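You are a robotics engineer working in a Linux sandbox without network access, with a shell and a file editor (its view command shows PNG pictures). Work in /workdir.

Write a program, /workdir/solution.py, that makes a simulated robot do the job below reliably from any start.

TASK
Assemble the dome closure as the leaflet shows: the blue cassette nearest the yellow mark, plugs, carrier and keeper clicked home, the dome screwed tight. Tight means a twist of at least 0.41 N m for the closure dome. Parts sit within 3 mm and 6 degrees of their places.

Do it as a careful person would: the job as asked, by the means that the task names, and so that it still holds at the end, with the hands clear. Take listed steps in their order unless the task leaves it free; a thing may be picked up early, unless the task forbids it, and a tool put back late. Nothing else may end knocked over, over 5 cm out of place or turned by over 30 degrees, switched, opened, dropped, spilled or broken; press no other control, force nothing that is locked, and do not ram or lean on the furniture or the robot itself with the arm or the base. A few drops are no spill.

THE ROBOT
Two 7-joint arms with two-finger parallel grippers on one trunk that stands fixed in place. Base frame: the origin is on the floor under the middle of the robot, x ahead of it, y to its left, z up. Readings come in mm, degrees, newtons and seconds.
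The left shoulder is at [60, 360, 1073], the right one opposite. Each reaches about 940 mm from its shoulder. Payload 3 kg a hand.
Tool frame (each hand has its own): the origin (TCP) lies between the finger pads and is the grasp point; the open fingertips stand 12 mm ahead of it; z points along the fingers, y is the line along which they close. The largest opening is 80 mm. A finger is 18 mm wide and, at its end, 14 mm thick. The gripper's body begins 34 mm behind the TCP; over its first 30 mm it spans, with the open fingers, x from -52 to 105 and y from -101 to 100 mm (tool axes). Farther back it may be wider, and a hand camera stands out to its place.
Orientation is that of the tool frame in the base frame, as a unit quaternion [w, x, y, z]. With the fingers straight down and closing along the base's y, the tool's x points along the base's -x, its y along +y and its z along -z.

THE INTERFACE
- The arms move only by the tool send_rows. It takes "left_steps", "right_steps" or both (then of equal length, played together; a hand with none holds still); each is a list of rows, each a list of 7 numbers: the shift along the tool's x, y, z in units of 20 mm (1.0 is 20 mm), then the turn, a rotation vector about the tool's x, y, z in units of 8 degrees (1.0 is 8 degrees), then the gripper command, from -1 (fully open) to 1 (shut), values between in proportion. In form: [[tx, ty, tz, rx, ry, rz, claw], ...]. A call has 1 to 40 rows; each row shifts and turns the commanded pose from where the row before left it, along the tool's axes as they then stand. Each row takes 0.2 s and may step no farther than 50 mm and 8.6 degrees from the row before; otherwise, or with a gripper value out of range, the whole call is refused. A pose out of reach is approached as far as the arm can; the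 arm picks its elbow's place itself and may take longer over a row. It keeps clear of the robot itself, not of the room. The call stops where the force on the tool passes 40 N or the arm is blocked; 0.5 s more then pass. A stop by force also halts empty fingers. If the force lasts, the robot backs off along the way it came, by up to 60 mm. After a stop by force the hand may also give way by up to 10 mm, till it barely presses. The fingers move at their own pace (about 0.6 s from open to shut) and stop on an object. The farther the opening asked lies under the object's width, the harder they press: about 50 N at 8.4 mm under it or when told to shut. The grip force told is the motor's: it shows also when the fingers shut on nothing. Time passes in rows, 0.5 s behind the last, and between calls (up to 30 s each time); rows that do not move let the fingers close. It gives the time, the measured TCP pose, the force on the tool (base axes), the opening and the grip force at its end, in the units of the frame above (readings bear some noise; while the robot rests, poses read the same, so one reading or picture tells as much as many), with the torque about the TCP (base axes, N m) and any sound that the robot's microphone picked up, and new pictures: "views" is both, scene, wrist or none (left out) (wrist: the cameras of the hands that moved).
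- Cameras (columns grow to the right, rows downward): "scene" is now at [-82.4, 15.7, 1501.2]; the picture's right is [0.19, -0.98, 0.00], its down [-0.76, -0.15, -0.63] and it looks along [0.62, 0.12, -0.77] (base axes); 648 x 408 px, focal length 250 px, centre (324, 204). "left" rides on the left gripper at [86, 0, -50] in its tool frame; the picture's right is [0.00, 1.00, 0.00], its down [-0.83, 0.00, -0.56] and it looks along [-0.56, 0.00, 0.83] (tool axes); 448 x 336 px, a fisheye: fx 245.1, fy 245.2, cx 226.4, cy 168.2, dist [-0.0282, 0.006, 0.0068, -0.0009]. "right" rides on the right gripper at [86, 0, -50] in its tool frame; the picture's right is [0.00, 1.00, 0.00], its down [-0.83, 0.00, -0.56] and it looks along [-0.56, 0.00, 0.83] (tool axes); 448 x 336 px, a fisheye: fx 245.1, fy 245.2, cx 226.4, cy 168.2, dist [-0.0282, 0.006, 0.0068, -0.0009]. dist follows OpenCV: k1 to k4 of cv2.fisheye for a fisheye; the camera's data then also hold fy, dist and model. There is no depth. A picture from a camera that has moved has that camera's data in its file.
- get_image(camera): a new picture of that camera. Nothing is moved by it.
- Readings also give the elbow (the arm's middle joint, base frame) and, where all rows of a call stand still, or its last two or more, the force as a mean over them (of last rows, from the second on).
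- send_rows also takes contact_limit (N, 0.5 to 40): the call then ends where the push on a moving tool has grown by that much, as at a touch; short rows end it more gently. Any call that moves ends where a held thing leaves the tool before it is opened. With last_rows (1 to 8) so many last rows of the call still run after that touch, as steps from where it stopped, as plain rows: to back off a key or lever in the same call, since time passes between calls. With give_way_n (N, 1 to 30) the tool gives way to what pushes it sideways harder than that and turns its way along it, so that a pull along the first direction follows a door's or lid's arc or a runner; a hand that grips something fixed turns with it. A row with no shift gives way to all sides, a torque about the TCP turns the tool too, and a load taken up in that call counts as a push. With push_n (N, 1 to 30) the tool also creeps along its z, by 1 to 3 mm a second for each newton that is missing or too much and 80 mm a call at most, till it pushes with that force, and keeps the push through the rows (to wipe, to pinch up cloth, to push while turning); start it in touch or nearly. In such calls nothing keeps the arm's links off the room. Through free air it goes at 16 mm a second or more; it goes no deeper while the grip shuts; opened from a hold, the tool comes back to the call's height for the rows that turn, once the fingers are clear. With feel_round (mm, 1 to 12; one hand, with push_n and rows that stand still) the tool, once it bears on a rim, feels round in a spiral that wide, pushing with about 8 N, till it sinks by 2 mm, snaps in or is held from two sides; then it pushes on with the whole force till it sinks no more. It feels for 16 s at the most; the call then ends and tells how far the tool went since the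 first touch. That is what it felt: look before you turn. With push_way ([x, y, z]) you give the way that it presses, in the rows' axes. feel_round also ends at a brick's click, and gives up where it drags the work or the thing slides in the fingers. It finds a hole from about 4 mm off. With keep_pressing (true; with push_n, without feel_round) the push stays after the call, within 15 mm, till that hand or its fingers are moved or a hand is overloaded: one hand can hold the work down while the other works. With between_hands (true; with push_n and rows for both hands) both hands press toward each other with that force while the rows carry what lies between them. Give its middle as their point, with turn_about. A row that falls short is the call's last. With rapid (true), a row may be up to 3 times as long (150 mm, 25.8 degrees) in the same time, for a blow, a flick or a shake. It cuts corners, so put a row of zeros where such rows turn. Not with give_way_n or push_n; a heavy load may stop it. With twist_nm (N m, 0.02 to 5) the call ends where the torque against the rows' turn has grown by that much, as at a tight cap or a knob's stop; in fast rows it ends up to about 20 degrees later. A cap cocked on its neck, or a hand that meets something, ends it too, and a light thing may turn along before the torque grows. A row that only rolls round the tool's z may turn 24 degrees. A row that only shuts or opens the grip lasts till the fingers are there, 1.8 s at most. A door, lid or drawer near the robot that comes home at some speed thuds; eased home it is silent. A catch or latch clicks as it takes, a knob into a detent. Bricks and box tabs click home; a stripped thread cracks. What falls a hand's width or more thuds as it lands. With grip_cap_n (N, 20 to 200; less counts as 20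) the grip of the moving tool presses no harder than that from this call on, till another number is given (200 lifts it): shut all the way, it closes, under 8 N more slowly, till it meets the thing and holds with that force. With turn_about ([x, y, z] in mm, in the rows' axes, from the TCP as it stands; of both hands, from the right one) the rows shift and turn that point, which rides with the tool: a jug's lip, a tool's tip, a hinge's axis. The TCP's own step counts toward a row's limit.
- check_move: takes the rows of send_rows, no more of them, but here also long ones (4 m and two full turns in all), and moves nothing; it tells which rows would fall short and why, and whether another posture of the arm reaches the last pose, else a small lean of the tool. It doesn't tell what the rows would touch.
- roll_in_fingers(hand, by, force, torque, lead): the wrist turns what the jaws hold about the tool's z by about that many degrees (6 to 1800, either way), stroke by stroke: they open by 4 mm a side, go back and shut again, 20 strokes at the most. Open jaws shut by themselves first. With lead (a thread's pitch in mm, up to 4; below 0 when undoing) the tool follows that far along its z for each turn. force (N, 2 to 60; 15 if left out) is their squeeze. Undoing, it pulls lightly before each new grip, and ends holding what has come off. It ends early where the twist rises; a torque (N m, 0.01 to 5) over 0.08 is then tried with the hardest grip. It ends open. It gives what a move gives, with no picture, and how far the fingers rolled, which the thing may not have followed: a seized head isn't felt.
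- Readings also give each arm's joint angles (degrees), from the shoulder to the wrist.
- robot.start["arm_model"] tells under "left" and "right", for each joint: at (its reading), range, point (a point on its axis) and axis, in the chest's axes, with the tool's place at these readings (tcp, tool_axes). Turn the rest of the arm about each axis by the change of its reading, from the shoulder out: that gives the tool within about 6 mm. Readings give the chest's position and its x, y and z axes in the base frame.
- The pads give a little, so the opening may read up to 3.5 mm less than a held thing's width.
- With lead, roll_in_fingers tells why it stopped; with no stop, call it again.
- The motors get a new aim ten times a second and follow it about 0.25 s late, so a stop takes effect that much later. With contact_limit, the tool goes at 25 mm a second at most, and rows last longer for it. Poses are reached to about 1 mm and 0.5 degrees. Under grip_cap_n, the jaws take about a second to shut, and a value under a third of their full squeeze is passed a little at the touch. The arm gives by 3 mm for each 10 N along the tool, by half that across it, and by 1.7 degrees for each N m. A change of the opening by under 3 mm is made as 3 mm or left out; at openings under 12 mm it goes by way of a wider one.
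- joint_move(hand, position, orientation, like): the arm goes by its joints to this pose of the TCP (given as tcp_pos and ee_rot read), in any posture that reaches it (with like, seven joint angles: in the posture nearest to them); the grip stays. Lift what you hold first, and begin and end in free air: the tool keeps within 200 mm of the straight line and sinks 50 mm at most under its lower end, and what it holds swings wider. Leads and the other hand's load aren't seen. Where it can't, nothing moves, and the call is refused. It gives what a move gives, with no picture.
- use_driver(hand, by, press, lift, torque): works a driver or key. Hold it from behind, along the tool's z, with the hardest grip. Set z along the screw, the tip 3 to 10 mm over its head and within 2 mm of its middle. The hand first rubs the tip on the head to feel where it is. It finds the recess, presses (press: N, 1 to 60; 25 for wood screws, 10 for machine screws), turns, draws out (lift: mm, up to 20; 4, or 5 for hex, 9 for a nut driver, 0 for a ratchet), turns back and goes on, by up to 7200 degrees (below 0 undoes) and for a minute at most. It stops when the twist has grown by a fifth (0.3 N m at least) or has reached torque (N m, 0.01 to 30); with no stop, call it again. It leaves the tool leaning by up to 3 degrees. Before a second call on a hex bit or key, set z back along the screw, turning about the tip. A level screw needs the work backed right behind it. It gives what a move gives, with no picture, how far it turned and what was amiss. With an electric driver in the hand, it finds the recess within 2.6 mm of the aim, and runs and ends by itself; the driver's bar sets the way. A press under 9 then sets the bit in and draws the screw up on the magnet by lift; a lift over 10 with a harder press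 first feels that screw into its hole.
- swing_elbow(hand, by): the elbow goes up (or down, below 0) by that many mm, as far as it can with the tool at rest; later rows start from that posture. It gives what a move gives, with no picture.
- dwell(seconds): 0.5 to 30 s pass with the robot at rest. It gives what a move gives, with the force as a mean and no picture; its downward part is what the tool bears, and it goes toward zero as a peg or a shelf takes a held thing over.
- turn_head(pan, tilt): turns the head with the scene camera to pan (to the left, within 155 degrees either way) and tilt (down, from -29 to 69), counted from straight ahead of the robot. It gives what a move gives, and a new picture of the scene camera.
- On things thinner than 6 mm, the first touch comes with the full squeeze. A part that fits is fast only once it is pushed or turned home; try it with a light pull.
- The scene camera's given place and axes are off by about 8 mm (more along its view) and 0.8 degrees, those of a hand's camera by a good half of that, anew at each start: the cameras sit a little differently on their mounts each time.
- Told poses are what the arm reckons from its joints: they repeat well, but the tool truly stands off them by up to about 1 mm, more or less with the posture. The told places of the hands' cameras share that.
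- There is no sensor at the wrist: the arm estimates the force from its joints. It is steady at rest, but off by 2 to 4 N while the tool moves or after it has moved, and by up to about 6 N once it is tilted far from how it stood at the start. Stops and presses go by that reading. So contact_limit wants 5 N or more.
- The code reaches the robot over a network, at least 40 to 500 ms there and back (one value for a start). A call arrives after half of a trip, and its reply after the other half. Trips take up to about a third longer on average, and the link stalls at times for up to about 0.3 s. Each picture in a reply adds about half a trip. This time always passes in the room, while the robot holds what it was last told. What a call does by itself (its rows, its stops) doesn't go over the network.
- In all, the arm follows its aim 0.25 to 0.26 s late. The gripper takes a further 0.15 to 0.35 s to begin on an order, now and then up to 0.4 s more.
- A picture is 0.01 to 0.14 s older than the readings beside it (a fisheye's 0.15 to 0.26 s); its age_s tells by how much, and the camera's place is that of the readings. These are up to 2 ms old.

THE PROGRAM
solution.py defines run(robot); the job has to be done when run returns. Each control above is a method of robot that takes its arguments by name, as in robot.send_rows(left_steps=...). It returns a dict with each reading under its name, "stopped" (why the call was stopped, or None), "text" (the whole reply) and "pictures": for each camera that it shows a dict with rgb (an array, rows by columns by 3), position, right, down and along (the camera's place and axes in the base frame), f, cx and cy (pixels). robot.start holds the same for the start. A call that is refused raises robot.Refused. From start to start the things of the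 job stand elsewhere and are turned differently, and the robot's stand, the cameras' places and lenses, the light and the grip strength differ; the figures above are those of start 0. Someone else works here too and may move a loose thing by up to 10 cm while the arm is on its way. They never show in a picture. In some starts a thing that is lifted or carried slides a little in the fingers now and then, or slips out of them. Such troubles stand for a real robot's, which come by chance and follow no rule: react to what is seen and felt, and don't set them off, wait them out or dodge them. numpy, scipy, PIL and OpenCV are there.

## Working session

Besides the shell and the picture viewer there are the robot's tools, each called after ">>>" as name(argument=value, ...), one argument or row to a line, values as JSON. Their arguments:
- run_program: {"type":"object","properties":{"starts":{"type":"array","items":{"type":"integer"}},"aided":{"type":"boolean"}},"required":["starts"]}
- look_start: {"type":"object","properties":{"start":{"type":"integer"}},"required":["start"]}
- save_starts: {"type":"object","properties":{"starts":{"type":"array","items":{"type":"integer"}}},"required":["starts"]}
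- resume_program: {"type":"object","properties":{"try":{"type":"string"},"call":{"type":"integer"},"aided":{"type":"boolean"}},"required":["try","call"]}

Start 0 reads:
t: 0.0
left_tcp_pos: [551.8, 396.6, 1034.5]
left_ee_rot: [0.0, 0.0, 1.0, 0.0]
left_contact_force: [0.0, 0.0, 0.0]
left_torque: [0.0, 0.0, 0.0]
left_width: 80.1
left_grip_force: 0.0
left_joint angles: [-3.3, -6.8, -0.9, 132.2, -0.1, 54.6, -4.1]
left_elbow: [104.1, 363.8, 1397.0]
right_tcp_pos: [556.7, -144.3, 1032.7]
right_ee_rot: [0.0, 0.0, 1.0, 0.0]
right_contact_force: [0.0, 0.0, 0.0]
right_torque: [0.0, 0.0, 0.0]
right_width: 80.1
right_grip_force: 0.0
right_joint angles: [19.1, 1.3, 4.4, 122.9, -0.1, 55.8, 23.6]
right_elbow: [142.1, -324.9, 1387.0]
chest position: [-0.0, -0.1, 1073.1]
chest axes: [[1.0, 0.0, 0.0], [0.0, 1.0, 0.0], [0.0, 0.0, 1.0]]
head pan, tilt: [10.9, 50.6]
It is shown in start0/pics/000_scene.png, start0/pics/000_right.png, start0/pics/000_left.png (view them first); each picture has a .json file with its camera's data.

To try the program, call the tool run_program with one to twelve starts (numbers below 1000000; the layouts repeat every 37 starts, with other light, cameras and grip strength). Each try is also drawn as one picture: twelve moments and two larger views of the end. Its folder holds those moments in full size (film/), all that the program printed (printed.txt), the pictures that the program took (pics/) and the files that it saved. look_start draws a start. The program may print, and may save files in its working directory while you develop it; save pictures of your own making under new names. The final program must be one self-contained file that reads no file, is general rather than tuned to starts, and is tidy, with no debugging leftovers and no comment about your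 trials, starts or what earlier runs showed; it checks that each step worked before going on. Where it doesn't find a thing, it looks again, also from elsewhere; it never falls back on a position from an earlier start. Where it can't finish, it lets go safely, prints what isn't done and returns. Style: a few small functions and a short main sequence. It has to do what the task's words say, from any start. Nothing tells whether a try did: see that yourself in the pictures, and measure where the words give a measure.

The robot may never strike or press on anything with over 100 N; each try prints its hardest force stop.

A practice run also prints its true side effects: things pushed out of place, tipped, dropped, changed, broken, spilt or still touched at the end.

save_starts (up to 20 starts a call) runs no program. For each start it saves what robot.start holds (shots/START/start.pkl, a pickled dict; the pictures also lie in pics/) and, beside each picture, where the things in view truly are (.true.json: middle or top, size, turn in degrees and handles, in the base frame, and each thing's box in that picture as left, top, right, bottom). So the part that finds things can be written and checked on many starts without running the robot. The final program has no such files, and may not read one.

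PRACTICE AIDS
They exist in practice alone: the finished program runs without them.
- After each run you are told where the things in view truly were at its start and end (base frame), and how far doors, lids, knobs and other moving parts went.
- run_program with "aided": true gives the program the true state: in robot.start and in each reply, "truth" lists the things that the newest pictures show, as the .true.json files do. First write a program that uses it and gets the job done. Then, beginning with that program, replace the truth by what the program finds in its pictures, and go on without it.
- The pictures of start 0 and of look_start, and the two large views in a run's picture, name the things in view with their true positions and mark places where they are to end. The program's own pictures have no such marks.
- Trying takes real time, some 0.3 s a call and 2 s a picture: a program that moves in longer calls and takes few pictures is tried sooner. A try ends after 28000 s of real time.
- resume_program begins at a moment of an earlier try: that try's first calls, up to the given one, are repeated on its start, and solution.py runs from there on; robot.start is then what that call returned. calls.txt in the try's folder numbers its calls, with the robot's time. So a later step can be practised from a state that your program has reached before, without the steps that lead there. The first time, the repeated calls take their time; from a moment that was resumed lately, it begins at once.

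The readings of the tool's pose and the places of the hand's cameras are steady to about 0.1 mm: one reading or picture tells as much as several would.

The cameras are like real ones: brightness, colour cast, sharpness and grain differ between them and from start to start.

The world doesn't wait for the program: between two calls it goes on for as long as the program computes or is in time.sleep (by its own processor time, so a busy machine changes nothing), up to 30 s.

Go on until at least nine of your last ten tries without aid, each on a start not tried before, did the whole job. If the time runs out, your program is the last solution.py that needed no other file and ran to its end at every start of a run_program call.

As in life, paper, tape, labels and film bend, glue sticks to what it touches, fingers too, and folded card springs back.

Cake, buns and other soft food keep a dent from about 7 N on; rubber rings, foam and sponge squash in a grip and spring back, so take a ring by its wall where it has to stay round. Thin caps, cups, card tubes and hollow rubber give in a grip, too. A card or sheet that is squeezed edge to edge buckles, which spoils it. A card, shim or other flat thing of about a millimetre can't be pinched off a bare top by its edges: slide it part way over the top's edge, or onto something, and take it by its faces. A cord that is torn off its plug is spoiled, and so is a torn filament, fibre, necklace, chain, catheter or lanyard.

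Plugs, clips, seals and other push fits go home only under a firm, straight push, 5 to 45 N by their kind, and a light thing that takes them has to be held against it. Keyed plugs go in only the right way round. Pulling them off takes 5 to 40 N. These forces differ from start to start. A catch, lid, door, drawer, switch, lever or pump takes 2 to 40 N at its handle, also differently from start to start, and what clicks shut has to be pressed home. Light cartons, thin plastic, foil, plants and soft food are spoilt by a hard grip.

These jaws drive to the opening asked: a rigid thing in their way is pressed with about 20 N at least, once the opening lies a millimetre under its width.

```bash
cd /workdir; ls -laR . | head -50; cat start0/pics/*.json; nproc; python3 -c "import cv2,scipy,numpy;print(cv2.__version__,scipy.__version__,numpy.__version__)"
```

```text
.:
total 16
drwxr-xr-x  4 agent agent 4096 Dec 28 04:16 .
drwxr-xr-x 22 root  root  4096 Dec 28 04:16 ..
drwxr-xr-x  2 agent agent 4096 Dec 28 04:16 pics
drwxr-xr-x  3 agent agent 4096 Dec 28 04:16 start0

./pics:
total 8
drwxr-xr-x 2 agent agent 4096 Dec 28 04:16 .
drwxr-xr-x 4 agent agent 4096 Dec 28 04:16 ..

./start0:
total 12
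drwxr-xr-x 3 agent agent 4096 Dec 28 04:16 .
drwxr-xr-x 4 agent agent 4096 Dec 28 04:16 ..
drwxr-xr-x 2 agent agent 4096 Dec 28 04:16 pics

./start0/pics:
total 848
drwxr-xr-x 2 agent agent   4096 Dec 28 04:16 .
drwxr-xr-x 3 agent agent   4096 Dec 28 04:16 ..
-rw-r--r-- 1 agent agent    267 Jan  1  1970 000_left.json
-rw-r--r-- 1 agent agent 226153 Jan  1  1970 000_left.png
-rw-r--r-- 1 agent agent    271 Jan  1  1970 000_right.json
-rw-r--r-- 1 agent agent 207549 Jan  1  1970 000_right.png
-rw-r--r-- 1 agent agent    194 Jan  1  1970 000_scene.json
-rw-r--r-- 1 agent agent 407897 Jan  1  1970 000_scene.png
{"position": [465.7, 396.5, 1085.2], "right": [-0.0013, 1.0, 0.0014], "down": [0.828, 0.0003, 0.5608], "along": [0.5608, 0.0019, -0.828], "f": 245.1, "cx": 226.4, "cy": 168.2, "fy": 245.2, "dist": [-0.0282, 0.006, 0.0068, -0.0009], "model": "fisheye", "age_s": 0.216}{"position": [470.6, -143.5, 1082.9], "right": [-0.0005, 1.0, 0.0014], "down": [0.8276, -0.0004, 0.5612], "along": [0.5612, 0.0014, -0.8276], "f": 245.1, "cx": 226.4, "cy": 168.2, "fy": 245.2, "dist": [-0.0282, 0.006, 0.0068, -0.0009], "model": "fisheye", "age_s": 0.205}{"position": [-82.4, 15.7, 1501.2], "right": [0.1886, -0.9821, 0.0], "down": [-0.759, -0.1458, -0.6345], "along": [0.6232, 0.1197, -0.7729], "f": 249.9, "cx": 324.0, "cy": 204.0, "age_s": 0.076}2
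4.12.0 1.16.1 2.3.5
```

View /workdir/start0/pics/000_scene.png

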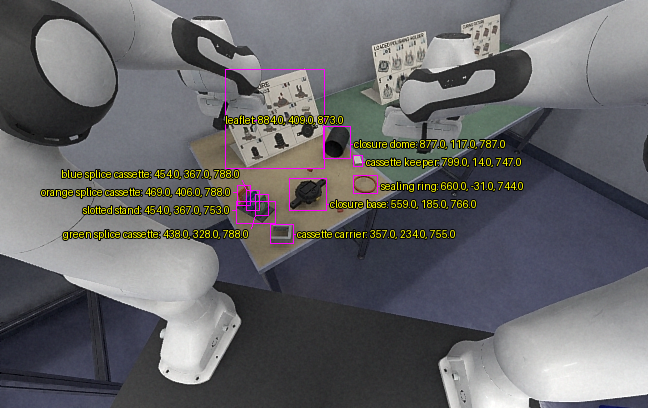

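View /workdir/start0/pics/000_right.png

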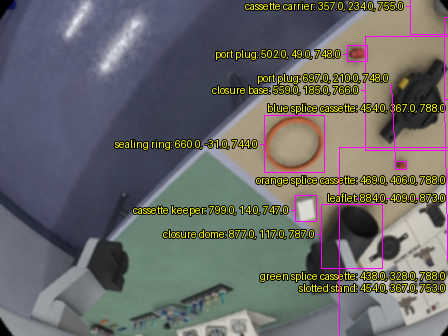

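View /workdir/start0/pics/000_left.png

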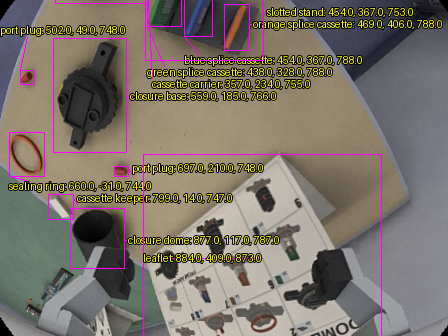

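>>> save_starts(
  starts=[0,1,2,3,4,5,6,7,8,9,10,11,12,13,14,15,16,17,18,19],
)

```text
shots/0: start.pkl, pics/000_scene.true.json, pics/000_right.true.json, pics/000_left.true.json
shots/1: start.pkl, pics/000_scene.true.json, pics/000_right.true.json, pics/000_left.true.json
shots/2: start.pkl, pics/000_scene.true.json, pics/000_right.true.json, pics/000_left.true.json
shots/3: start.pkl, pics/000_scene.true.json, pics/000_right.true.json, pics/000_left.true.json
shots/4: start.pkl, pics/000_scene.true.json, pics/000_right.true.json, pics/000_left.true.json
shots/5: start.pkl, pics/000_scene.true.json, pics/000_right.true.json, pics/000_left.true.json
shots/6: start.pkl, pics/000_scene.true.json, pics/000_right.true.json, pics/000_left.true.json
shots/7: start.pkl, pics/000_scene.true.json, pics/000_right.true.json, pics/000_left.true.json
shots/8: start.pkl, pics/000_scene.true.json, pics/000_right.true.json, pics/000_left.true.json
shots/9: start.pkl, pics/000_scene.true.json, pics/000_right.true.json, pics/000_left.true.json
shots/10: start.pkl, pics/000_scene.true.json, pics/000_right.true.json, pics/000_left.true.json
shots/11: start.pkl, pics/000_scene.true.json, pics/000_right.true.json, pics/000_left.true.json
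shots/12: start.pkl, pics/000_scene.true.json, pics/000_right.true.json, pics/000_left.true.json
shots/13: start.pkl, pics/000_scene.true.json, pics/000_right.true.json, pics/000_left.true.json
shots/14: start.pkl, pics/000_scene.true.json, pics/000_right.true.json, pics/000_left.true.json
shots/15: start.pkl, pics/000_scene.true.json, pics/000_right.true.json, pics/000_left.true.json
shots/16: start.pkl, pics/000_scene.true.json, pics/000_right.true.json, pics/000_left.true.json
shots/17: start.pkl, pics/000_scene.true.json, pics/000_right.true.json, pics/000_left.true.json
shots/18: start.pkl, pics/000_scene.true.json, pics/000_right.true.json, pics/000_left.true.json
shots/19: start.pkl, pics/000_scene.true.json, pics/000_right.true.json, pics/000_left.true.json
```

>>> look_start(
  start=1,
)

```text
t: 0.0
left_tcp_pos: [502.3, 393.5, 1063.7]
left_ee_rot: [-0.001, 0.0, 1.0, 0.0]
left_contact_force: [0.0, 0.0, 0.0]
left_torque: [0.0, 0.0, 0.0]
left_width: 79.9
left_grip_force: 0.0
left_joint angles: [-4.0, -17.3, -0.3, 138.5, -0.2, 58.9, -4.2]
left_elbow: [44.9, 359.2, 1399.1]
right_tcp_pos: [542.0, -123.5, 1094.1]
right_ee_rot: [0.0, 0.0, 1.0, 0.0]
right_contact_force: [0.0, 0.0, 0.0]
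right_torque: [0.0, 0.0, 0.0]
right_width: 79.9
right_grip_force: 0.1
right_joint angles: [19.0, -2.8, 7.0, 118.4, 0.4, 64.4, 25.9]
right_elbow: [118.9, -329.1, 1393.0]
chest position: [0.2, 0.1, 1073.1]
chest axes: [[1.0, 0.0, 0.0], [0.0, 1.0, 0.0], [0.0, 0.0, 1.0]]
head pan, tilt: [8.7, 49.3]
pictures: runs/002_start1/pics/000_scene.png, runs/002_start1/pics/000_right.png, runs/002_start1/pics/000_left.png
```

```bash
cd /workdir; cat shots/0/pics/000_scene.true.json; echo; cat shots/0/pics/000_left.true.json; echo; python3 -c "
import pickle
s=pickle.load(open('shots/0/start.pkl','rb'))
for k,v in s.items():
    if k!='pictures': print(k,':',v)
for k,v in s['pictures'].items(): print(k,{a:(b if a!='rgb' else b.shape) for a,b in v.items()})
"
```

```text
{"time_s": 0.0, "things": [{"name": "closure base", "centre": [559.0, 185.0, 766.0], "size": [186.0, 106.0, 52.0], "yaw": -32.0, "tilt": 0, "foot_top_z": [740.0, 792.0], "box": [289, 178, 326, 210]}, {"name": "blue splice cassette", "centre": [454.0, 367.0, 788.0], "size": [49.0, 6.0, 80.0], "yaw": -22.0, "tilt": 0, "foot_top_z": [748.0, 828.0], "box": [246, 190, 259, 210]}, {"name": "orange splice cassette", "centre": [469.0, 406.0, 788.0], "size": [49.0, 6.0, 80.0], "yaw": -22.0, "tilt": 0, "foot_top_z": [748.0, 828.0], "box": [237, 185, 250, 205]}, {"name": "green splice cassette", "centre": [438.0, 328.0, 788.0], "size": [49.0, 6.0, 80.0], "yaw": -22.0, "tilt": 0, "foot_top_z": [748.0, 828.0], "box": [255, 194, 268, 215]}, {"name": "sealing ring", "centre": [660.0, -31.0, 744.0], "size": [98.0, 98.0, 8.0], "yaw": 150.0, "tilt": 0, "foot_top_z": [740.0, 748.0], "box": [353, 175, 377, 193]}, {"name": "port plug", "centre": [697.0, 210.0, 748.0], "size": [16.0, 16.0, 22.0], "yaw": 79.0, "tilt": 90, "foot_top_z": [740.0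, 756.0]}, {"name": "port plug", "centre": [502.0, 49.0, 748.0], "size": [16.0, 16.0, 22.0], "yaw": -75.0, "tilt": 90, "foot_top_z": [740.0, 756.0]}, {"name": "cassette carrier", "centre": [357.0, 234.0, 755.0], "size": [58.0, 30.0, 68.0], "yaw": -170.0, "tilt": 90, "foot_top_z": [740.0, 770.0], "box": [270, 224, 293, 243]}, {"name": "cassette keeper", "centre": [799.0, 14.0, 747.0], "size": [56.0, 31.0, 14.0], "yaw": 18.0, "tilt": 0, "foot_top_z": [740.0, 754.0], "box": [353, 155, 362, 166]}, {"name": "closure dome", "centre": [877.0, 117.0, 787.0], "size": [94.0, 94.0, 144.0], "yaw": -97.0, "tilt": 90, "foot_top_z": [733.0, 841.0], "box": [323, 126, 350, 158]}, {"name": "slotted stand", "centre": [454.0, 367.0, 753.0], "size": [72.0, 128.0, 26.0], "yaw": -22.0, "tilt": 0, "foot_top_z": [740.0, 766.0], "box": [236, 201, 275, 223]}, {"name": "leaflet", "centre": [884.0, 409.0, 873.0], "size": [420.0, 193.0, 265.0], "yaw": -43.0, "tilt": 0, "foot_top_z": [740.0, 1005.0], "box": [225, 69, 324, 168]}]}
{"time_s": 0.0, "things": [{"name": "closure base", "centre": [559.0, 185.0, 766.0], "size": [186.0, 106.0, 52.0], "yaw": -32.0, "tilt": 0, "foot_top_z": [740.0, 792.0], "box": [53, 38, 126, 152]}, {"name": "blue splice cassette", "centre": [454.0, 367.0, 788.0], "size": [49.0, 6.0, 80.0], "yaw": -22.0, "tilt": 0, "foot_top_z": [748.0, 828.0], "box": [184, -10, 212, 36]}, {"name": "orange splice cassette", "centre": [469.0, 406.0, 788.0], "size": [49.0, 6.0, 80.0], "yaw": -22.0, "tilt": 0, "foot_top_z": [748.0, 828.0], "box": [224, 4, 249, 50]}, {"name": "green splice cassette", "centre": [438.0, 328.0, 788.0], "size": [49.0, 6.0, 80.0], "yaw": -22.0, "tilt": 0, "foot_top_z": [748.0, 828.0], "box": [147, -22, 181, 26]}, {"name": "sealing ring", "centre": [660.0, -31.0, 744.0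], "size": [98.0, 98.0, 8.0], "yaw": 150.0, "tilt": 0, "foot_top_z": [740.0, 748.0], "box": [9, 132, 44, 176]}, {"name": "port plug", "centre": [697.0, 210.0, 748.0], "size": [16.0, 16.0, 22.0], "yaw": 79.0, "tilt": 90, "foot_top_z": [740.0, 756.0], "box": [114, 166, 128, 176]}, {"name": "port plug", "centre": [502.0, 49.0, 748.0], "size": [16.0, 16.0, 22.0], "yaw": -75.0, "tilt": 90, "foot_top_z": [740.0, 756.0], "box": [20, 70, 34, 84]}, {"name": "cassette carrier", "centre": [357.0, 234.0, 755.0], "size": [58.0, 30.0, 68.0], "yaw": -170.0, "tilt": 90, "foot_top_z": [740.0, 770.0], "box": [55, -72, 148, 3]}, {"name": "cassette keeper", "centre": [799.0, 14.0, 747.0], "size": [56.0, 31.0, 14.0], "yaw": 18.0, "tilt": 0, "foot_top_z": [740.0, 754.0], "box": [48, 194, 73, 219]}, {"name": "closure dome", "centre": [877.0, 117.0, 787.0], "size": [94.0, 94.0, 144.0], "yaw": -97.0, "tilt": 90, "foot_top_z": [733.0, 841.0], "box": [70, 208, 124, 268]}, {"name": "slotted stand", "centre": [454.0, 367.0, 753.0], "size": [72.0, 128.0, 26.0], "yaw": -22.0, "tilt": 0, "foot_top_z": [740.0, 766.0], "box": [145, -24, 263, 60]}, {"name": "leaflet", "centre": [884.0, 409.0, 873.0], "size": [420.0, 193.0, 265.0], "yaw": -43.0, "tilt": 0, "foot_top_z": [740.0, 1005.0], "box": [143, 154, 381, 363]}]}
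stopped : None
text : t: 0.0
left_tcp_pos: [551.8, 396.6, 1034.5]
left_ee_rot: [0.0, 0.0, 1.0, 0.0]
left_contact_force: [0.0, 0.0, 0.0]
left_torque: [0.0, 0.0, 0.0]
left_width: 80.1
left_grip_force: 0.0
left_joint angles: [-3.3, -6.8, -0.9, 132.2, -0.1, 54.6, -4.1]
left_elbow: [104.1, 363.8, 1397.0]
right_tcp_pos: [556.7, -144.3, 1032.7]
right_ee_rot: [0.0, 0.0, 1.0, 0.0]
right_contact_force: [0.0, 0.0, 0.0]
right_torque: [0.0, 0.0, 0.0]
right_width: 80.1
right_grip_force: 0.0
right_joint angles: [19.1, 1.3, 4.4, 122.9, -0.1, 55.8, 23.6]
right_elbow: [142.1, -324.9, 1387.0]
chest position: [-0.0, -0.1, 1073.1]
chest axes: [[1.0, 0.0, 0.0], [0.0, 1.0, 0.0], [0.0, 0.0, 1.0]]
head pan, tilt: [10.9, 50.6]
t : 0.0
left_tcp_pos : [551.8, 396.6, 1034.5]
left_ee_rot : [0.0, 0.0, 1.0, 0.0]
left_contact_force : [0.0, 0.0, 0.0]
left_torque : [0.0, 0.0, 0.0]
left_width : 80.1
left_grip_force : 0.0
left_joint angles : [-3.3, -6.8, -0.9, 132.2, -0.1, 54.6, -4.1]
left_elbow : [104.1, 363.8, 1397.0]
right_tcp_pos : [556.7, -144.3, 1032.7]
right_ee_rot : [0.0, 0.0, 1.0, 0.0]
right_contact_force : [0.0, 0.0, 0.0]
right_torque : [0.0, 0.0, 0.0]
right_width : 80.1
right_grip_force : 0.0
right_joint angles : [19.1, 1.3, 4.4, 122.9, -0.1, 55.8, 23.6]
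right_elbow : [142.1, -324.9, 1387.0]
chest position : [-0.0, -0.1, 1073.1]
chest axes : [[1.0, 0.0, 0.0], [0.0, 1.0, 0.0], [0.0, 0.0, 1.0]]
head pan, tilt : [10.9, 50.6]
arm_model : {'left': {'at': [-3.32, -6.83, -0.92, 132.22, -0.13, 54.61, -4.11], 'range': [[-164.0, 164.0], [-99.0, 99.0], [-164.0, 164.0], [6.0, 174.0], [-164.0, 164.0], [-33.0, 179.0], [-209.0, 119.0]], 'point': [[60.0, 360.0, 0.0], [60.0, 360.0, 0.0], [22.5, 357.8, 313.8], [104.2, 363.9, 323.6], [464.0, 390.2, 168.4], [464.0, 390.2, 168.4], [551.8, 396.6, 61.4]], 'axis': [[0.0, 0.0, -1.0], [-0.0578, 0.9983, 0.0], [0.1187, 0.0069, -0.9929], [-0.0738, 0.9973, -0.0019], [-0.8131, -0.0591, 0.5791], [-0.0725, 0.9974, 0.0], [-0.0001, 0.0, 1.0]], 'slides': [False, False, False, False, False, False, False], 'tcp': [551.8, 396.6, -38.6], 'tool_axes': [[-1.0, -0.0007, -0.0001], [-0.0008, 1.0, 0.0], [0.0001, 0.0, -1.0]]}, 'right': {'at': [19.12, 1.28, 4.38, 122.92, -0.13, 55.79, 23.58], 'range': [[-164.0, 164.0], [-99.0, 99.0], [-164.0, 164.0], [6.0, 174.0], [-164.0, 164.0], [-33.0, 179.0], [-209.0, 119.0]], 'point': [[60.0, -360.0, 0.0], [60.0, -360.0, 0.0], [66.6, -357.7, 315.9], [142.3, -324.8, 314.1], [476.0, -179.4, 166.6], [476.0, -179.4, 166.6], [556.7, -144.2, 59.6]], 'axis': [[0.0, 0.0, 1.0], [-0.3276, 0.9448, 0.0], [0.021, 0.0073, 0.9998], [-0.3987, 0.9171, 0.0017], [0.7582, 0.3307, -0.5619], [-0.3999, 0.9166, -0.0002], [0.0004, 0.0, -1.0]], 'slides': [False, False, False, False, False, False, False], 'tcp': [556.7, -144.3, -40.4], 'tool_axes': [[-1.0, 0.0001, -0.0004], [0.0001, 1.0, 0.0], [0.0004, 0.0, -1.0]]}}
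scene {'position': array([ -82.4,   15.7, 1501.2]), 'right': array([ 0.1886, -0.9821,  0.    ]), 'down': array([-0.759 , -0.1458, -0.6345]), 'along': array([ 0.6232,  0.1197, -0.7729]), 'f': 249.9, 'cx': 324.0, 'cy': 204.0, 'age_s': 0.076, 'rgb': (408, 648, 3)}
right {'position': array([ 470.6, -143.5, 1082.9]), 'right': array([-5.0e-04,  1.0e+00,  1.4e-03]), 'down': array([ 8.276e-01, -4.000e-04,  5.612e-01]), 'along': array([ 0.5612,  0.0014, -0.8276]), 'f': 245.1, 'cx': 226.4, 'cy': 168.2, 'fy': 245.2, 'dist': array([-0.0282,  0.006 ,  0.0068, -0.0009]), 'model': 'fisheye', 'age_s': 0.205, 'rgb': (336, 448, 3)}
left {'position': array([ 465.7,  396.5, 1085.2]), 'right': array([-0.0013,  1.    ,  0.0014]), 'down': array([8.280e-01, 3.000e-04, 5.608e-01]), 'along': array([ 0.5608,  0.0019, -0.828 ]), 'f': 245.1, 'cx': 226.4, 'cy': 168.2, 'fy': 245.2, 'dist': array([-0.0282,  0.006 ,  0.0068, -0.0009]), 'model': 'fisheye', 'age_s': 0.216, 'rgb': (336, 448, 3)}
```

>>> save_starts(
  starts=[20,21,22,23,24,25,26,27,28,29,30,31,32,33,34,35,36],
)

```text
shots/20: start.pkl, pics/000_scene.true.json, pics/000_right.true.json, pics/000_left.true.json
shots/21: start.pkl, pics/000_scene.true.json, pics/000_right.true.json, pics/000_left.true.json
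shots/22: start.pkl, pics/000_scene.true.json, pics/000_right.true.json, pics/000_left.true.json
shots/23: start.pkl, pics/000_scene.true.json, pics/000_right.true.json, pics/000_left.true.json
shots/24: start.pkl, pics/000_scene.true.json, pics/000_right.true.json, pics/000_left.true.json
shots/25: start.pkl, pics/000_scene.true.json, pics/000_right.true.json, pics/000_left.true.json
shots/26: start.pkl, pics/000_scene.true.json, pics/000_right.true.json, pics/000_left.true.json
shots/27: start.pkl, pics/000_scene.true.json, pics/000_right.true.json, pics/000_left.true.json
shots/28: start.pkl, pics/000_scene.true.json, pics/000_right.true.json, pics/000_left.true.json
shots/29: start.pkl, pics/000_scene.true.json, pics/000_right.true.json, pics/000_left.true.json
shots/30: start.pkl, pics/000_scene.true.json, pics/000_right.true.json, pics/000_left.true.json
shots/31: start.pkl, pics/000_scene.true.json, pics/000_right.true.json, pics/000_left.true.json
shots/32: start.pkl, pics/000_scene.true.json, pics/000_right.true.json, pics/000_left.true.json
shots/33: start.pkl, pics/000_scene.true.json, pics/000_right.true.json, pics/000_left.true.json
shots/34: start.pkl, pics/000_scene.true.json, pics/000_right.true.json, pics/000_left.true.json
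shots/35: start.pkl, pics/000_scene.true.json, pics/000_right.true.json, pics/000_left.true.json
shots/36: start.pkl, pics/000_scene.true.json, pics/000_right.true.json, pics/000_left.true.json
```

View /workdir/runs/002_start1/pics/000_scene.png

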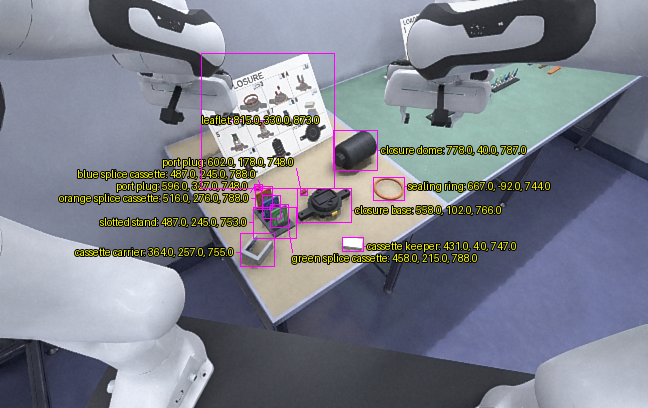

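```bash
cd /workdir; cat > tab.py <<'E'
import json,glob,pickle
for s in range(37):
    th={}
    for c in ['scene','left','right']:
        for t in json.load(open(f'shots/{s}/pics/000_{c}.true.json'))['things']:
            th[(t['name'],tuple(t['centre']))]=t
    st=pickle.load(open(f'shots/{s}/start.pkl','rb'))
    print('---',s,st['left_tcp_pos'],st['right_tcp_pos'],st['head pan, tilt'])
    print('  '+' | '.join(f"{t['name'].replace(' splice cassette','').replace('closure ','').replace('cassette ','')} {[int(x) for x in t['centre']]} y{int(t['yaw'])} t{t['tilt']}" for k,t in sorted(th.items())))
E
python3 tab.py; python3 - <<'E'
import json,collections
d=collections.defaultdict(set)
for s in range(37):
    for c in ['scene','left','right']:
        for t in json.load(open(f'/workdir/shots/{s}/pics/000_{c}.true.json'))['things']:
            d[t['name']].add((tuple(t['size']),t['tilt'],tuple(t['foot_top_z'])))
for k,v in d.items(): print(k,v)
E
```

```text
--- 0 [551.8, 396.6, 1034.5] [556.7, -144.3, 1032.7] [10.9, 50.6]
  blue [454, 367, 788] y-22 t0 | carrier [357, 234, 755] y-170 t90 | keeper [799, 14, 747] y18 t0 | base [559, 185, 766] y-32 t0 | dome [877, 117, 787] y-97 t90 | green [438, 328, 788] y-22 t0 | leaflet [884, 409, 873] y-43 t0 | orange [469, 406, 788] y-22 t0 | port plug [502, 49, 748] y-75 t90 | port plug [697, 210, 748] y79 t90 | sealing ring [660, -31, 744] y150 t0 | slotted stand [454, 367, 753] y-22 t0
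--- 1 [502.3, 393.5, 1063.7] [542.0, -123.5, 1094.1] [8.7, 49.3]
  blue [487, 245, 788] y-44 t0 | carrier [364, 257, 755] y71 t90 | keeper [431, 4, 747] y-89 t0 | base [558, 102, 766] y-46 t0 | dome [778, 40, 787] y52 t90 | green [458, 215, 788] y-44 t0 | leaflet [815, 330, 873] y-40 t0 | orange [516, 276, 788] y-44 t0 | port plug [596, 327, 748] y129 t90 | port plug [602, 178, 748] y149 t90 | sealing ring [667, -92, 744] y-153 t0 | slotted stand [487, 245, 753] y-44 t0
--- 2 [485.0, 250.9, 1014.1] [548.0, -134.9, 1061.4] [0.1, 47.1]
  blue [504, 241, 788] y-70 t0 | carrier [634, -59, 755] y17 t90 | keeper [769, 122, 747] y-105 t0 | base [638, 127, 766] y46 t0 | dome [849, -20, 787] y-33 t90 | green [465, 227, 788] y-70 t0 | orange [543, 256, 788] y-70 t0 | port plug [465, 124, 748] y119 t90 | port plug [530, -64, 748] y-115 t90 | sealing ring [776, -186, 744] y-79 t0 | slotted stand [504, 241, 753] y-70 t0
--- 3 [436.3, 288.1, 1073.9] [654.2, -120.6, 1040.1] [2.6, 49.4]
  blue [443, 164, 788] y-45 t0 | carrier [356, 91, 755] y45 t90 | keeper [616, -151, 747] y-27 t0 | base [621, 102, 766] y89 t0 | dome [818, -13, 787] y122 t90 | green [414, 134, 788] y-45 t0 | orange [473, 194, 788] y-45 t0 | port plug [482, -9, 748] y143 t90 | port plug [529, 297, 748] y6 t90 | sealing ring [715, -97, 744] y170 t0 | slotted stand [443, 164, 753] y-45 t0
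--- 4 [546.2, 227.7, 1007.6] [492.7, -232.8, 999.3] [2.4, 55.0]
  blue [490, 218, 788] y-91 t0 | carrier [304, -91, 755] y12 t90 | keeper [361, 191, 747] y127 t0 | base [500, -16, 766] y-106 t0 | dome [546, -227, 787] y96 t90 | green [448, 219, 788] y-91 t0 | leaflet [799, -80, 873] y-91 t0 | orange [532, 217, 788] y-91 t0 | port plug [288, -18, 748] y-92 t90 | port plug [626, 86, 748] y-126 t90 | sealing ring [372, -237, 744] y-18 t0 | slotted stand [490, 218, 753] y-91 t0
--- 5 [556.9, 240.8, 1049.4] [482.1, -192.5, 1037.5] [-6.7, 46.3]
  blue [553, 184, 788] y-40 t0 | carrier [727, -286, 755] y-79 t90 | keeper [770, -161, 747] y149 t0 | base [690, 21, 766] y-60 t0 | dome [922, -208, 787] y-16 t90 | green [527, 152, 788] y-40 t0 | leaflet [945, 200, 873] y-45 t0 | orange [580, 217, 788] y-40 t0 | port plug [506, 80, 748] y23 t90 | port plug [725, 155, 748] y-158 t90 | sealing ring [545, -78, 744] y108 t0 | slotted stand [553, 184, 753] y-40 t0
--- 6 [522.4, 207.7, 1014.4] [624.0, -306.6, 1008.1] [-1.7, 46.6]
  blue [512, 178, 788] y-82 t0 | carrier [580, -102, 755] y140 t90 | keeper [538, 30, 747] y18 t0 | base [688, 65, 766] y-48 t0 | dome [866, -26, 787] y-134 t90 | green [470, 173, 788] y-82 t0 | orange [554, 184, 788] y-82 t0 | port plug [410, 132, 748] y98 t90 | port plug [902, -143, 748] y61 t90 | sealing ring [671, -173, 744] y-5 t0 | slotted stand [512, 178, 753] y-82 t0
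--- 7 [459.4, 329.6, 1102.4] [615.6, -98.9, 1102.4] [10.2, 52.9]
  blue [523, 289, 788] y-55 t0 | carrier [481, 101, 755] y-1 t90 | keeper [662, 171, 747] y-31 t0 | base [323, 148, 766] y-128 t0 | dome [748, 64, 787] y43 t90 | green [489, 265, 788] y-55 t0 | leaflet [747, 360, 873] y-52 t0 | orange [557, 313, 788] y-55 t0 | port plug [519, -77, 748] y133 t90 | port plug [578, 70, 748] y19 t90 | sealing ring [667, -74, 744] y85 t0 | slotted stand [523, 289, 753] y-55 t0
--- 8 [500.9, 237.9, 1061.6] [544.5, -137.6, 1045.1] [9.8, 45.5]
  blue [568, 316, 788] y-66 t0 | carrier [644, 178, 755] y-117 t90 | keeper [808, -133, 747] y53 t0 | base [696, -9, 766] y138 t0 | dome [894, 76, 787] y-10 t90 | green [529, 299, 788] y-66 t0 | orange [606, 333, 788] y-66 t0 | port plug [519, 135, 748] y45 t90 | port plug [538, -14, 748] y-131 t90 | sealing ring [754, 247, 744] y-52 t0 | slotted stand [568, 316, 753] y-66 t0
--- 9 [641.6, 271.1, 1062.4] [495.6, -238.4, 1090.6] [4.5, 47.5]
  blue [429, 176, 788] y-47 t0 | carrier [533, 341, 755] y-30 t90 | keeper [769, -79, 747] y-104 t0 | base [589, 64, 766] y64 t0 | dome [907, -4, 787] y45 t90 | green [399, 147, 788] y-47 t0 | leaflet [820, 346, 873] y-35 t0 | orange [460, 205, 788] y-47 t0 | port plug [459, -22, 748] y-94 t90 | port plug [688, -1, 748] y-3 t90 | sealing ring [717, -196, 744] y67 t0 | slotted stand [429, 176, 753] y-47 t0
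--- 10 [512.0, 327.9, 1066.0] [508.8, -143.7, 1028.6] [10.4, 46.9]
  blue [529, 331, 788] y-59 t0 | carrier [735, 314, 755] y162 t90 | keeper [665, 2, 747] y67 t0 | base [589, 157, 766] y29 t0 | dome [856, 103, 787] y-94 t90 | green [493, 309, 788] y-59 t0 | leaflet [846, 446, 873] y-53 t0 | orange [565, 353, 788] y-59 t0 | port plug [640, 316, 748] y-45 t90 | port plug [743, 199, 748] y-119 t90 | sealing ring [782, -104, 744] y156 t0 | slotted stand [529, 331, 753] y-59 t0
--- 11 [615.8, 304.6, 1081.4] [530.4, -225.8, 1104.6] [3.8, 47.4]
  blue [459, 166, 788] y-34 t0 | carrier [510, -25, 755] y100 t90 | keeper [571, -115, 747] y42 t0 | base [676, 60, 766] y-44 t0 | dome [898, -59, 787] y-101 t90 | green [435, 132, 788] y-34 t0 | leaflet [825, 344, 873] y-49 t0 | orange [483, 201, 788] y-34 t0 | port plug [656, -68, 748] y45 t90 | port plug [671, 234, 748] y-125 t90 | sealing ring [652, -188, 744] y125 t0 | slotted stand [459, 166, 753] y-34 t0
--- 12 [618.2, 304.7, 1015.7] [597.6, -189.7, 1059.3] [5.7, 48.1]
  blue [559, 199, 788] y-83 t0 | carrier [755, 134, 755] y107 t90 | keeper [513, 8, 747] y-105 t0 | base [677, -1, 766] y-136 t0 | dome [791, -232, 787] y117 t90 | green [517, 195, 788] y-83 t0 | leaflet [826, 296, 873] y-43 t0 | orange [601, 204, 788] y-83 t0 | port plug [460, 86, 748] y81 t90 | port plug [668, 133, 748] y-59 t90 | sealing ring [566, -158, 744] y17 t0 | slotted stand [559, 199, 753] y-83 t0
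--- 13 [581.4, 336.2, 1091.5] [618.3, -250.7, 1013.7] [11.1, 50.1]
  blue [447, 183, 788] y-38 t0 | carrier [515, 359, 755] y147 t90 | keeper [326, 101, 747] y155 t0 | base [568, 50, 766] y-27 t0 | dome [839, -1, 787] y-134 t90 | green [421, 150, 788] y-38 t0 | leaflet [766, 382, 873] y-53 t0 | orange [473, 216, 788] y-38 t0 | port plug [591, -159, 748] y-151 t90 | port plug [621, 215, 748] y21 t90 | sealing ring [700, -81, 744] y-30 t0 | slotted stand [447, 183, 753] y-38 t0
--- 14 [501.3, 265.4, 1016.3] [585.6, -148.8, 1043.4] [8.7, 46.7]
  blue [569, 254, 788] y-60 t0 | carrier [561, 56, 755] y-19 t90 | keeper [609, -92, 747] y37 t0 | base [708, 138, 766] y164 t0 | dome [876, -19, 787] y-165 t90 | green [532, 233, 788] y-60 t0 | orange [605, 275, 788] y-60 t0 | port plug [510, 140, 748] y-19 t90 | port plug [642, -25, 748] y26 t90 | sealing ring [709, -141, 744] y-151 t0 | slotted stand [569, 254, 753] y-60 t0
--- 15 [657.6, 199.1, 1084.6] [486.0, -280.2, 1085.5] [3.4, 47.2]
  blue [625, 196, 788] y-57 t0 | carrier [449, 114, 755] y129 t90 | keeper [735, -125, 747] y114 t0 | base [763, 75, 766] y141 t0 | dome [923, -81, 787] y73 t90 | green [590, 173, 788] y-57 t0 | leaflet [986, 159, 873] y-49 t0 | orange [660, 219, 788] y-57 t0 | port plug [476, -74, 748] y-38 t90 | port plug [563, -127, 748] y72 t90 | sealing ring [827, -245, 744] y-40 t0 | slotted stand [625, 196, 753] y-57 t0
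--- 16 [553.1, 263.7, 1098.2] [532.5, -217.0, 1064.8] [-2.4, 52.3]
  blue [545, 219, 788] y-71 t0 | carrier [376, 172, 755] y-65 t90 | keeper [392, -52, 747] y142 t0 | base [542, 72, 766] y-171 t0 | dome [577, -169, 787] y-4 t90 | green [505, 205, 788] y-71 t0 | leaflet [800, 29, 873] y-91 t0 | orange [585, 232, 788] y-71 t0 | port plug [395, 240, 748] y172 t90 | port plug [464, -52, 748] y168 t90 | sealing ring [369, -199, 744] y35 t0 | slotted stand [545, 219, 753] y-71 t0
--- 17 [517.3, 171.1, 1087.8] [471.4, -234.8, 1000.1] [-1.7, 46.8]
  blue [594, 208, 788] y-58 t0 | carrier [587, -132, 755] y68 t90 | keeper [523, 43, 747] y37 t0 | base [648, 24, 766] y-100 t0 | dome [806, -210, 787] y176 t90 | green [558, 186, 788] y-58 t0 | orange [630, 231, 788] y-58 t0 | port plug [768, -105, 748] y116 t90 | port plug [786, -48, 748] y24 t90 | sealing ring [627, -267, 744] y139 t0 | slotted stand [594, 208, 753] y-58 t0
--- 18 [552.0, 313.9, 997.9] [497.7, -146.8, 1082.2] [0.9, 46.0]
  blue [589, 240, 788] y-99 t0 | carrier [733, 274, 755] y161 t90 | keeper [531, -33, 747] y70 t0 | base [578, 95, 766] y162 t0 | dome [744, -147, 787] y-50 t90 | green [547, 247, 788] y-99 t0 | orange [630, 234, 788] y-99 t0 | port plug [447, 190, 748] y-80 t90 | port plug [748, 170, 748] y31 t90 | sealing ring [545, -222, 744] y19 t0 | slotted stand [589, 240, 753] y-99 t0
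--- 19 [478.1, -88.2, 1084.6] [446.8, -481.7, 1047.6] [-22.7, 49.4]
  blue [586, -86, 788] y-91 t0 | carrier [360, -150, 755] y-86 t90 | keeper [304, -366, 747] y-101 t0 | base [543, -271, 766] y-74 t0 | dome [582, -531, 787] y75 t90 | green [544, -85, 788] y-91 t0 | leaflet [819, -348, 873] y-81 t0 | orange [628, -87, 788] y-91 t0 | port plug [286, -288, 748] y51 t90 | port plug [598, -413, 748] y95 t90 | sealing ring [417, -488, 744] y91 t0 | slotted stand [586, -86, 753] y-91 t0
--- 20 [554.6, 332.7, 1081.9] [623.3, -180.8, 1101.2] [-9.6, 49.2]
  blue [662, 215, 788] y-87 t0 | carrier [443, 126, 755] y146 t90 | keeper [437, -78, 747] y-26 t0 | base [641, 44, 766] y32 t0 | dome [689, -166, 787] y-152 t90 | green [620, 213, 788] y-87 t0 | leaflet [925, -24, 873] y-95 t0 | orange [704, 218, 788] y-87 t0 | port plug [556, 242, 748] y90 t90 | port plug [568, -90, 748] y71 t90 | sealing ring [522, -267, 744] y-28 t0 | slotted stand [662, 215, 753] y-87 t0
--- 21 [519.5, 252.9, 1033.6] [495.8, -178.1, 1078.1] [-1.1, 48.6]
  blue [614, 191, 788] y-111 t0 | carrier [699, -41, 755] y-66 t90 | keeper [410, 66, 747] y120 t0 | base [577, 5, 766] y-90 t0 | dome [707, -228, 787] y3 t90 | green [575, 206, 788] y-111 t0 | orange [653, 177, 788] y-111 t0 | port plug [384, 148, 748] y106 t90 | port plug [465, 183, 748] y96 t90 | sealing ring [550, -191, 744] y31 t0 | slotted stand [614, 191, 753] y-111 t0
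--- 22 [634.5, 245.8, 1097.5] [468.5, -230.0, 1041.5] [-7.0, 53.4]
  blue [535, 217, 788] y-62 t0 | carrier [407, 189, 755] y96 t90 | keeper [309, 58, 747] y49 t0 | base [549, 68, 766] y5 t0 | dome [590, -96, 787] y-13 t90 | green [498, 197, 788] y-62 t0 | leaflet [812, 71, 873] y-105 t0 | orange [572, 236, 788] y-62 t0 | port plug [370, 22, 748] y-79 t90 | port plug [613, -228, 748] y108 t90 | sealing ring [400, -188, 744] y71 t0 | slotted stand [535, 217, 753] y-62 t0
--- 23 [449.1, 253.6, 1058.3] [499.8, -216.5, 1075.4] [2.0, 48.3]
  blue [535, 227, 788] y-73 t0 | carrier [429, 128, 755] y158 t90 | keeper [427, -12, 747] y-59 t0 | base [594, 64, 766] y-133 t0 | dome [810, -40, 787] y34 t90 | green [494, 214, 788] y-73 t0 | leaflet [819, 285, 873] y-42 t0 | orange [575, 239, 788] y-73 t0 | port plug [674, 24, 748] y-112 t90 | port plug [749, 85, 748] y124 t90 | sealing ring [725, -190, 744] y-137 t0 | slotted stand [535, 227, 753] y-73 t0
--- 24 [473.8, 277.3, 1056.7] [625.3, -119.1, 1036.0] [3.0, 46.0]
  blue [542, 252, 788] y-61 t0 | carrier [572, -52, 755] y52 t90 | keeper [774, 81, 747] y65 t0 | base [676, 169, 766] y28 t0 | dome [893, -17, 787] y-126 t90 | green [505, 232, 788] y-61 t0 | orange [579, 272, 788] y-61 t0 | port plug [697, 41, 748] y-119 t90 | port plug [748, -30, 748] y46 t90 | sealing ring [786, -134, 744] y38 t0 | slotted stand [542, 252, 753] y-61 t0
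--- 25 [497.2, 256.2, 1001.8] [654.3, -241.6, 1099.6] [1.7, 46.6]
  blue [616, 191, 788] y-62 t0 | carrier [469, 30, 755] y-37 t90 | keeper [706, -185, 747] y-117 t0 | base [679, 17, 766] y-48 t0 | dome [876, -74, 812] y-44 t0 | green [579, 171, 788] y-62 t0 | orange [653, 211, 788] y-62 t0 | port plug [782, -195, 748] y-161 t90 | port plug [835, 61, 748] y-161 t90 | sealing ring [542, -60, 744] y-150 t0 | slotted stand [616, 191, 753] y-62 t0
--- 26 [467.9, 258.6, 1104.8] [599.5, -207.1, 1064.3] [-2.1, 49.6]
  blue [532, 230, 788] y-81 t0 | carrier [513, 328, 755] y96 t90 | keeper [705, -2, 747] y0 t0 | base [520, 73, 766] y-30 t0 | dome [650, -171, 787] y-100 t90 | green [490, 223, 788] y-81 t0 | leaflet [880, 50, 873] y-96 t0 | orange [573, 236, 788] y-81 t0 | port plug [412, 313, 748] y-116 t90 | port plug [429, 263, 748] y44 t90 | sealing ring [444, -159, 744] y-81 t0 | slotted stand [532, 230, 753] y-81 t0
--- 27 [627.3, 284.8, 996.1] [614.3, -193.1, 1010.8] [-1.2, 48.9]
  blue [668, 218, 788] y-85 t0 | carrier [411, -34, 755] y-97 t90 | keeper [400, -149, 747] y-48 t0 | base [586, 55, 766] y-21 t0 | dome [712, -194, 787] y-1 t90 | green [626, 215, 788] y-85 t0 | leaflet [921, 59, 873] y-75 t0 | orange [710, 222, 788] y-85 t0 | port plug [735, -6, 748] y2 t90 | port plug [740, 33, 748] y122 t90 | sealing ring [554, -182, 744] y23 t0 | slotted stand [668, 218, 753] y-85 t0
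--- 28 [472.7, 251.9, 1037.5] [664.0, -201.2, 1042.5] [7.3, 49.3]
  blue [461, 227, 788] y-35 t0 | carrier [515, -25, 755] y-145 t90 | keeper [454, 74, 747] y-178 t0 | base [596, 96, 766] y134 t0 | dome [788, 12, 787] y132 t90 | green [437, 193, 788] y-35 t0 | leaflet [723, 371, 873] y-41 t0 | orange [485, 262, 788] y-35 t0 | port plug [332, 81, 748] y111 t90 | port plug [697, -58, 748] y-107 t90 | sealing ring [608, -111, 744] y51 t0 | slotted stand [461, 227, 753] y-35 t0
--- 29 [453.4, 270.2, 1001.2] [532.1, -222.5, 1032.4] [5.3, 49.5]
  blue [617, 134, 788] y-119 t0 | carrier [565, 295, 755] y85 t90 | keeper [470, 253, 747] y-173 t0 | base [560, -5, 766] y178 t0 | dome [753, -65, 787] y122 t90 | green [580, 154, 788] y-119 t0 | orange [654, 113, 788] y-119 t0 | port plug [509, 114, 748] y-11 t90 | port plug [727, 49, 748] y153 t90 | sealing ring [541, -211, 744] y22 t0 | slotted stand [617, 134, 753] y-119 t0
--- 30 [573.4, 394.9, 998.9] [405.6, -60.5, 1091.0] [1.3, 50.7]
  blue [449, 251, 788] y-66 t0 | carrier [616, 205, 755] y48 t90 | keeper [406, 87, 747] y-176 t0 | base [566, 105, 766] y134 t0 | dome [765, 36, 787] y-19 t90 | green [411, 234, 788] y-66 t0 | leaflet [853, 292, 873] y-45 t0 | orange [488, 268, 788] y-66 t0 | port plug [327, 135, 748] y130 t90 | port plug [694, 164, 748] y-30 t90 | sealing ring [610, -129, 744] y-109 t0 | slotted stand [449, 251, 753] y-66 t0
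--- 31 [581.2, 322.6, 1097.9] [602.9, -126.8, 1057.4] [9.2, 49.6]
  blue [459, 219, 788] y-61 t0 | carrier [377, 77, 755] y-154 t90 | keeper [481, -8, 747] y160 t0 | base [615, 119, 766] y66 t0 | dome [820, -75, 787] y-68 t90 | green [422, 198, 788] y-61 t0 | leaflet [743, 335, 873] y-44 t0 | orange [496, 239, 788] y-61 t0 | port plug [512, 348, 748] y-3 t90 | port plug [550, 305, 748] y148 t90 | sealing ring [615, -122, 744] y164 t0 | slotted stand [459, 219, 753] y-61 t0
--- 32 [597.8, 198.9, 1097.0] [566.7, -336.9, 1049.1] [-7.3, 51.6]
  blue [563, 210, 788] y-100 t0 | carrier [347, 251, 755] y-88 t90 | keeper [321, -110, 747] y113 t0 | base [469, 46, 766] y14 t0 | dome [643, -272, 787] y-123 t90 | green [521, 217, 788] y-100 t0 | leaflet [779, 93, 873] y-99 t0 | orange [604, 203, 788] y-100 t0 | port plug [318, 23, 748] y6 t90 | port plug [354, -247, 748] y63 t90 | sealing ring [459, -115, 744] y-149 t0 | slotted stand [563, 210, 753] y-100 t0
--- 33 [481.4, 289.5, 1013.3] [536.5, -162.8, 1095.2] [12.0, 47.9]
  blue [525, 328, 788] y-19 t0 | carrier [423, 186, 755] y-117 t90 | keeper [591, 66, 747] y94 t0 | base [675, 221, 766] y9 t0 | dome [873, 101, 787] y-128 t90 | green [512, 288, 788] y-19 t0 | orange [539, 368, 788] y-19 t0 | port plug [654, -33, 748] y-134 t90 | port plug [696, -15, 748] y21 t90 | sealing ring [779, -87, 744] y-65 t0 | slotted stand [525, 328, 753] y-19 t0
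--- 34 [593.0, 322.5, 1091.9] [554.9, -254.6, 1037.7] [-0.7, 48.5]
  blue [461, 185, 788] y-10 t0 | carrier [602, -26, 755] y153 t90 | keeper [417, 45, 747] y-120 t0 | base [735, 89, 766] y-44 t0 | dome [852, -104, 787] y-82 t90 | green [454, 144, 788] y-10 t0 | leaflet [912, 247, 873] y-53 t0 | orange [468, 226, 788] y-10 t0 | port plug [448, -11, 748] y-66 t90 | port plug [714, -74, 748] y-31 t90 | sealing ring [679, -185, 744] y-115 t0 | slotted stand [461, 185, 753] y-10 t0
--- 35 [470.3, 352.2, 1078.6] [644.8, -184.6, 1085.6] [7.3, 49.5]
  blue [618, 247, 788] y-40 t0 | carrier [634, 2, 755] y-138 t90 | keeper [347, 163, 747] y20 t0 | base [523, 64, 766] y47 t0 | dome [839, 39, 787] y-50 t90 | green [590, 214, 788] y-40 t0 | orange [645, 279, 788] y-40 t0 | port plug [672, 131, 748] y-160 t90 | port plug [737, 151, 748] y47 t90 | sealing ring [809, -147, 744] y41 t0 | slotted stand [618, 247, 753] y-40 t0
--- 36 [532.3, 235.0, 1043.8] [553.5, -184.5, 1012.4] [3.1, 46.6]
  blue [599, 190, 788] y-16 t0 | carrier [529, -89, 755] y-1 t90 | keeper [787, -152, 747] y35 t0 | base [707, 33, 766] y158 t0 | dome [908, -93, 787] y58 t90 | green [588, 149, 788] y-16 t0 | leaflet [876, 242, 873] y-53 t0 | orange [611, 230, 788] y-16 t0 | port plug [485, -7, 748] y71 t90 | port plug [582, -33, 748] y-162 t90 | sealing ring [640, -151, 744] y116 t0 | slotted stand [599, 190, 753] y-16 t0
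closure base {((186.0, 106.0, 52.0), 0, (740.0, 792.0))}
blue splice cassette {((49.0, 6.0, 80.0), 0, (748.0, 828.0))}
orange splice cassette {((49.0, 6.0, 80.0), 0, (748.0, 828.0))}
green splice cassette {((49.0, 6.0, 80.0), 0, (748.0, 828.0))}
sealing ring {((98.0, 98.0, 8.0), 0, (740.0, 748.0))}
port plug {((16.0, 16.0, 22.0), 90, (740.0, 756.0))}
cassette carrier {((58.0, 30.0, 68.0), 90, (740.0, 770.0))}
cassette keeper {((56.0, 31.0, 14.0), 0, (740.0, 754.0))}
closure dome {((94.0, 94.0, 144.0), 0, (740.0, 884.0)), ((94.0, 94.0, 144.0), 90, (733.0, 841.0))}
slotted stand {((72.0, 128.0, 26.0), 0, (740.0, 766.0))}
leaflet {((420.0, 193.0, 265.0), 0, (740.0, 1005.0))}
```

```bash
cd /workdir; ls shots/0 shots/0/pics; python3 - <<'E'
import pickle,cv2,numpy as np
ims=[]
for s in [4,16,19,20,25,32]:
    st=pickle.load(open(f'shots/{s}/start.pkl','rb'))
    ims.append(st['pictures']['scene']['rgb'][:,:,::-1])
im=np.vstack([np.hstack(ims[i:i+2]) for i in (0,2,4)])
cv2.imwrite('/tmp/a.png',im)
E
```

```text
shots/0:
pics
start.pkl

shots/0/pics:
000_left.json
000_left.png
000_left.true.json
000_right.json
000_right.png
000_right.true.json
000_scene.json
000_scene.png
000_scene.true.json
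```

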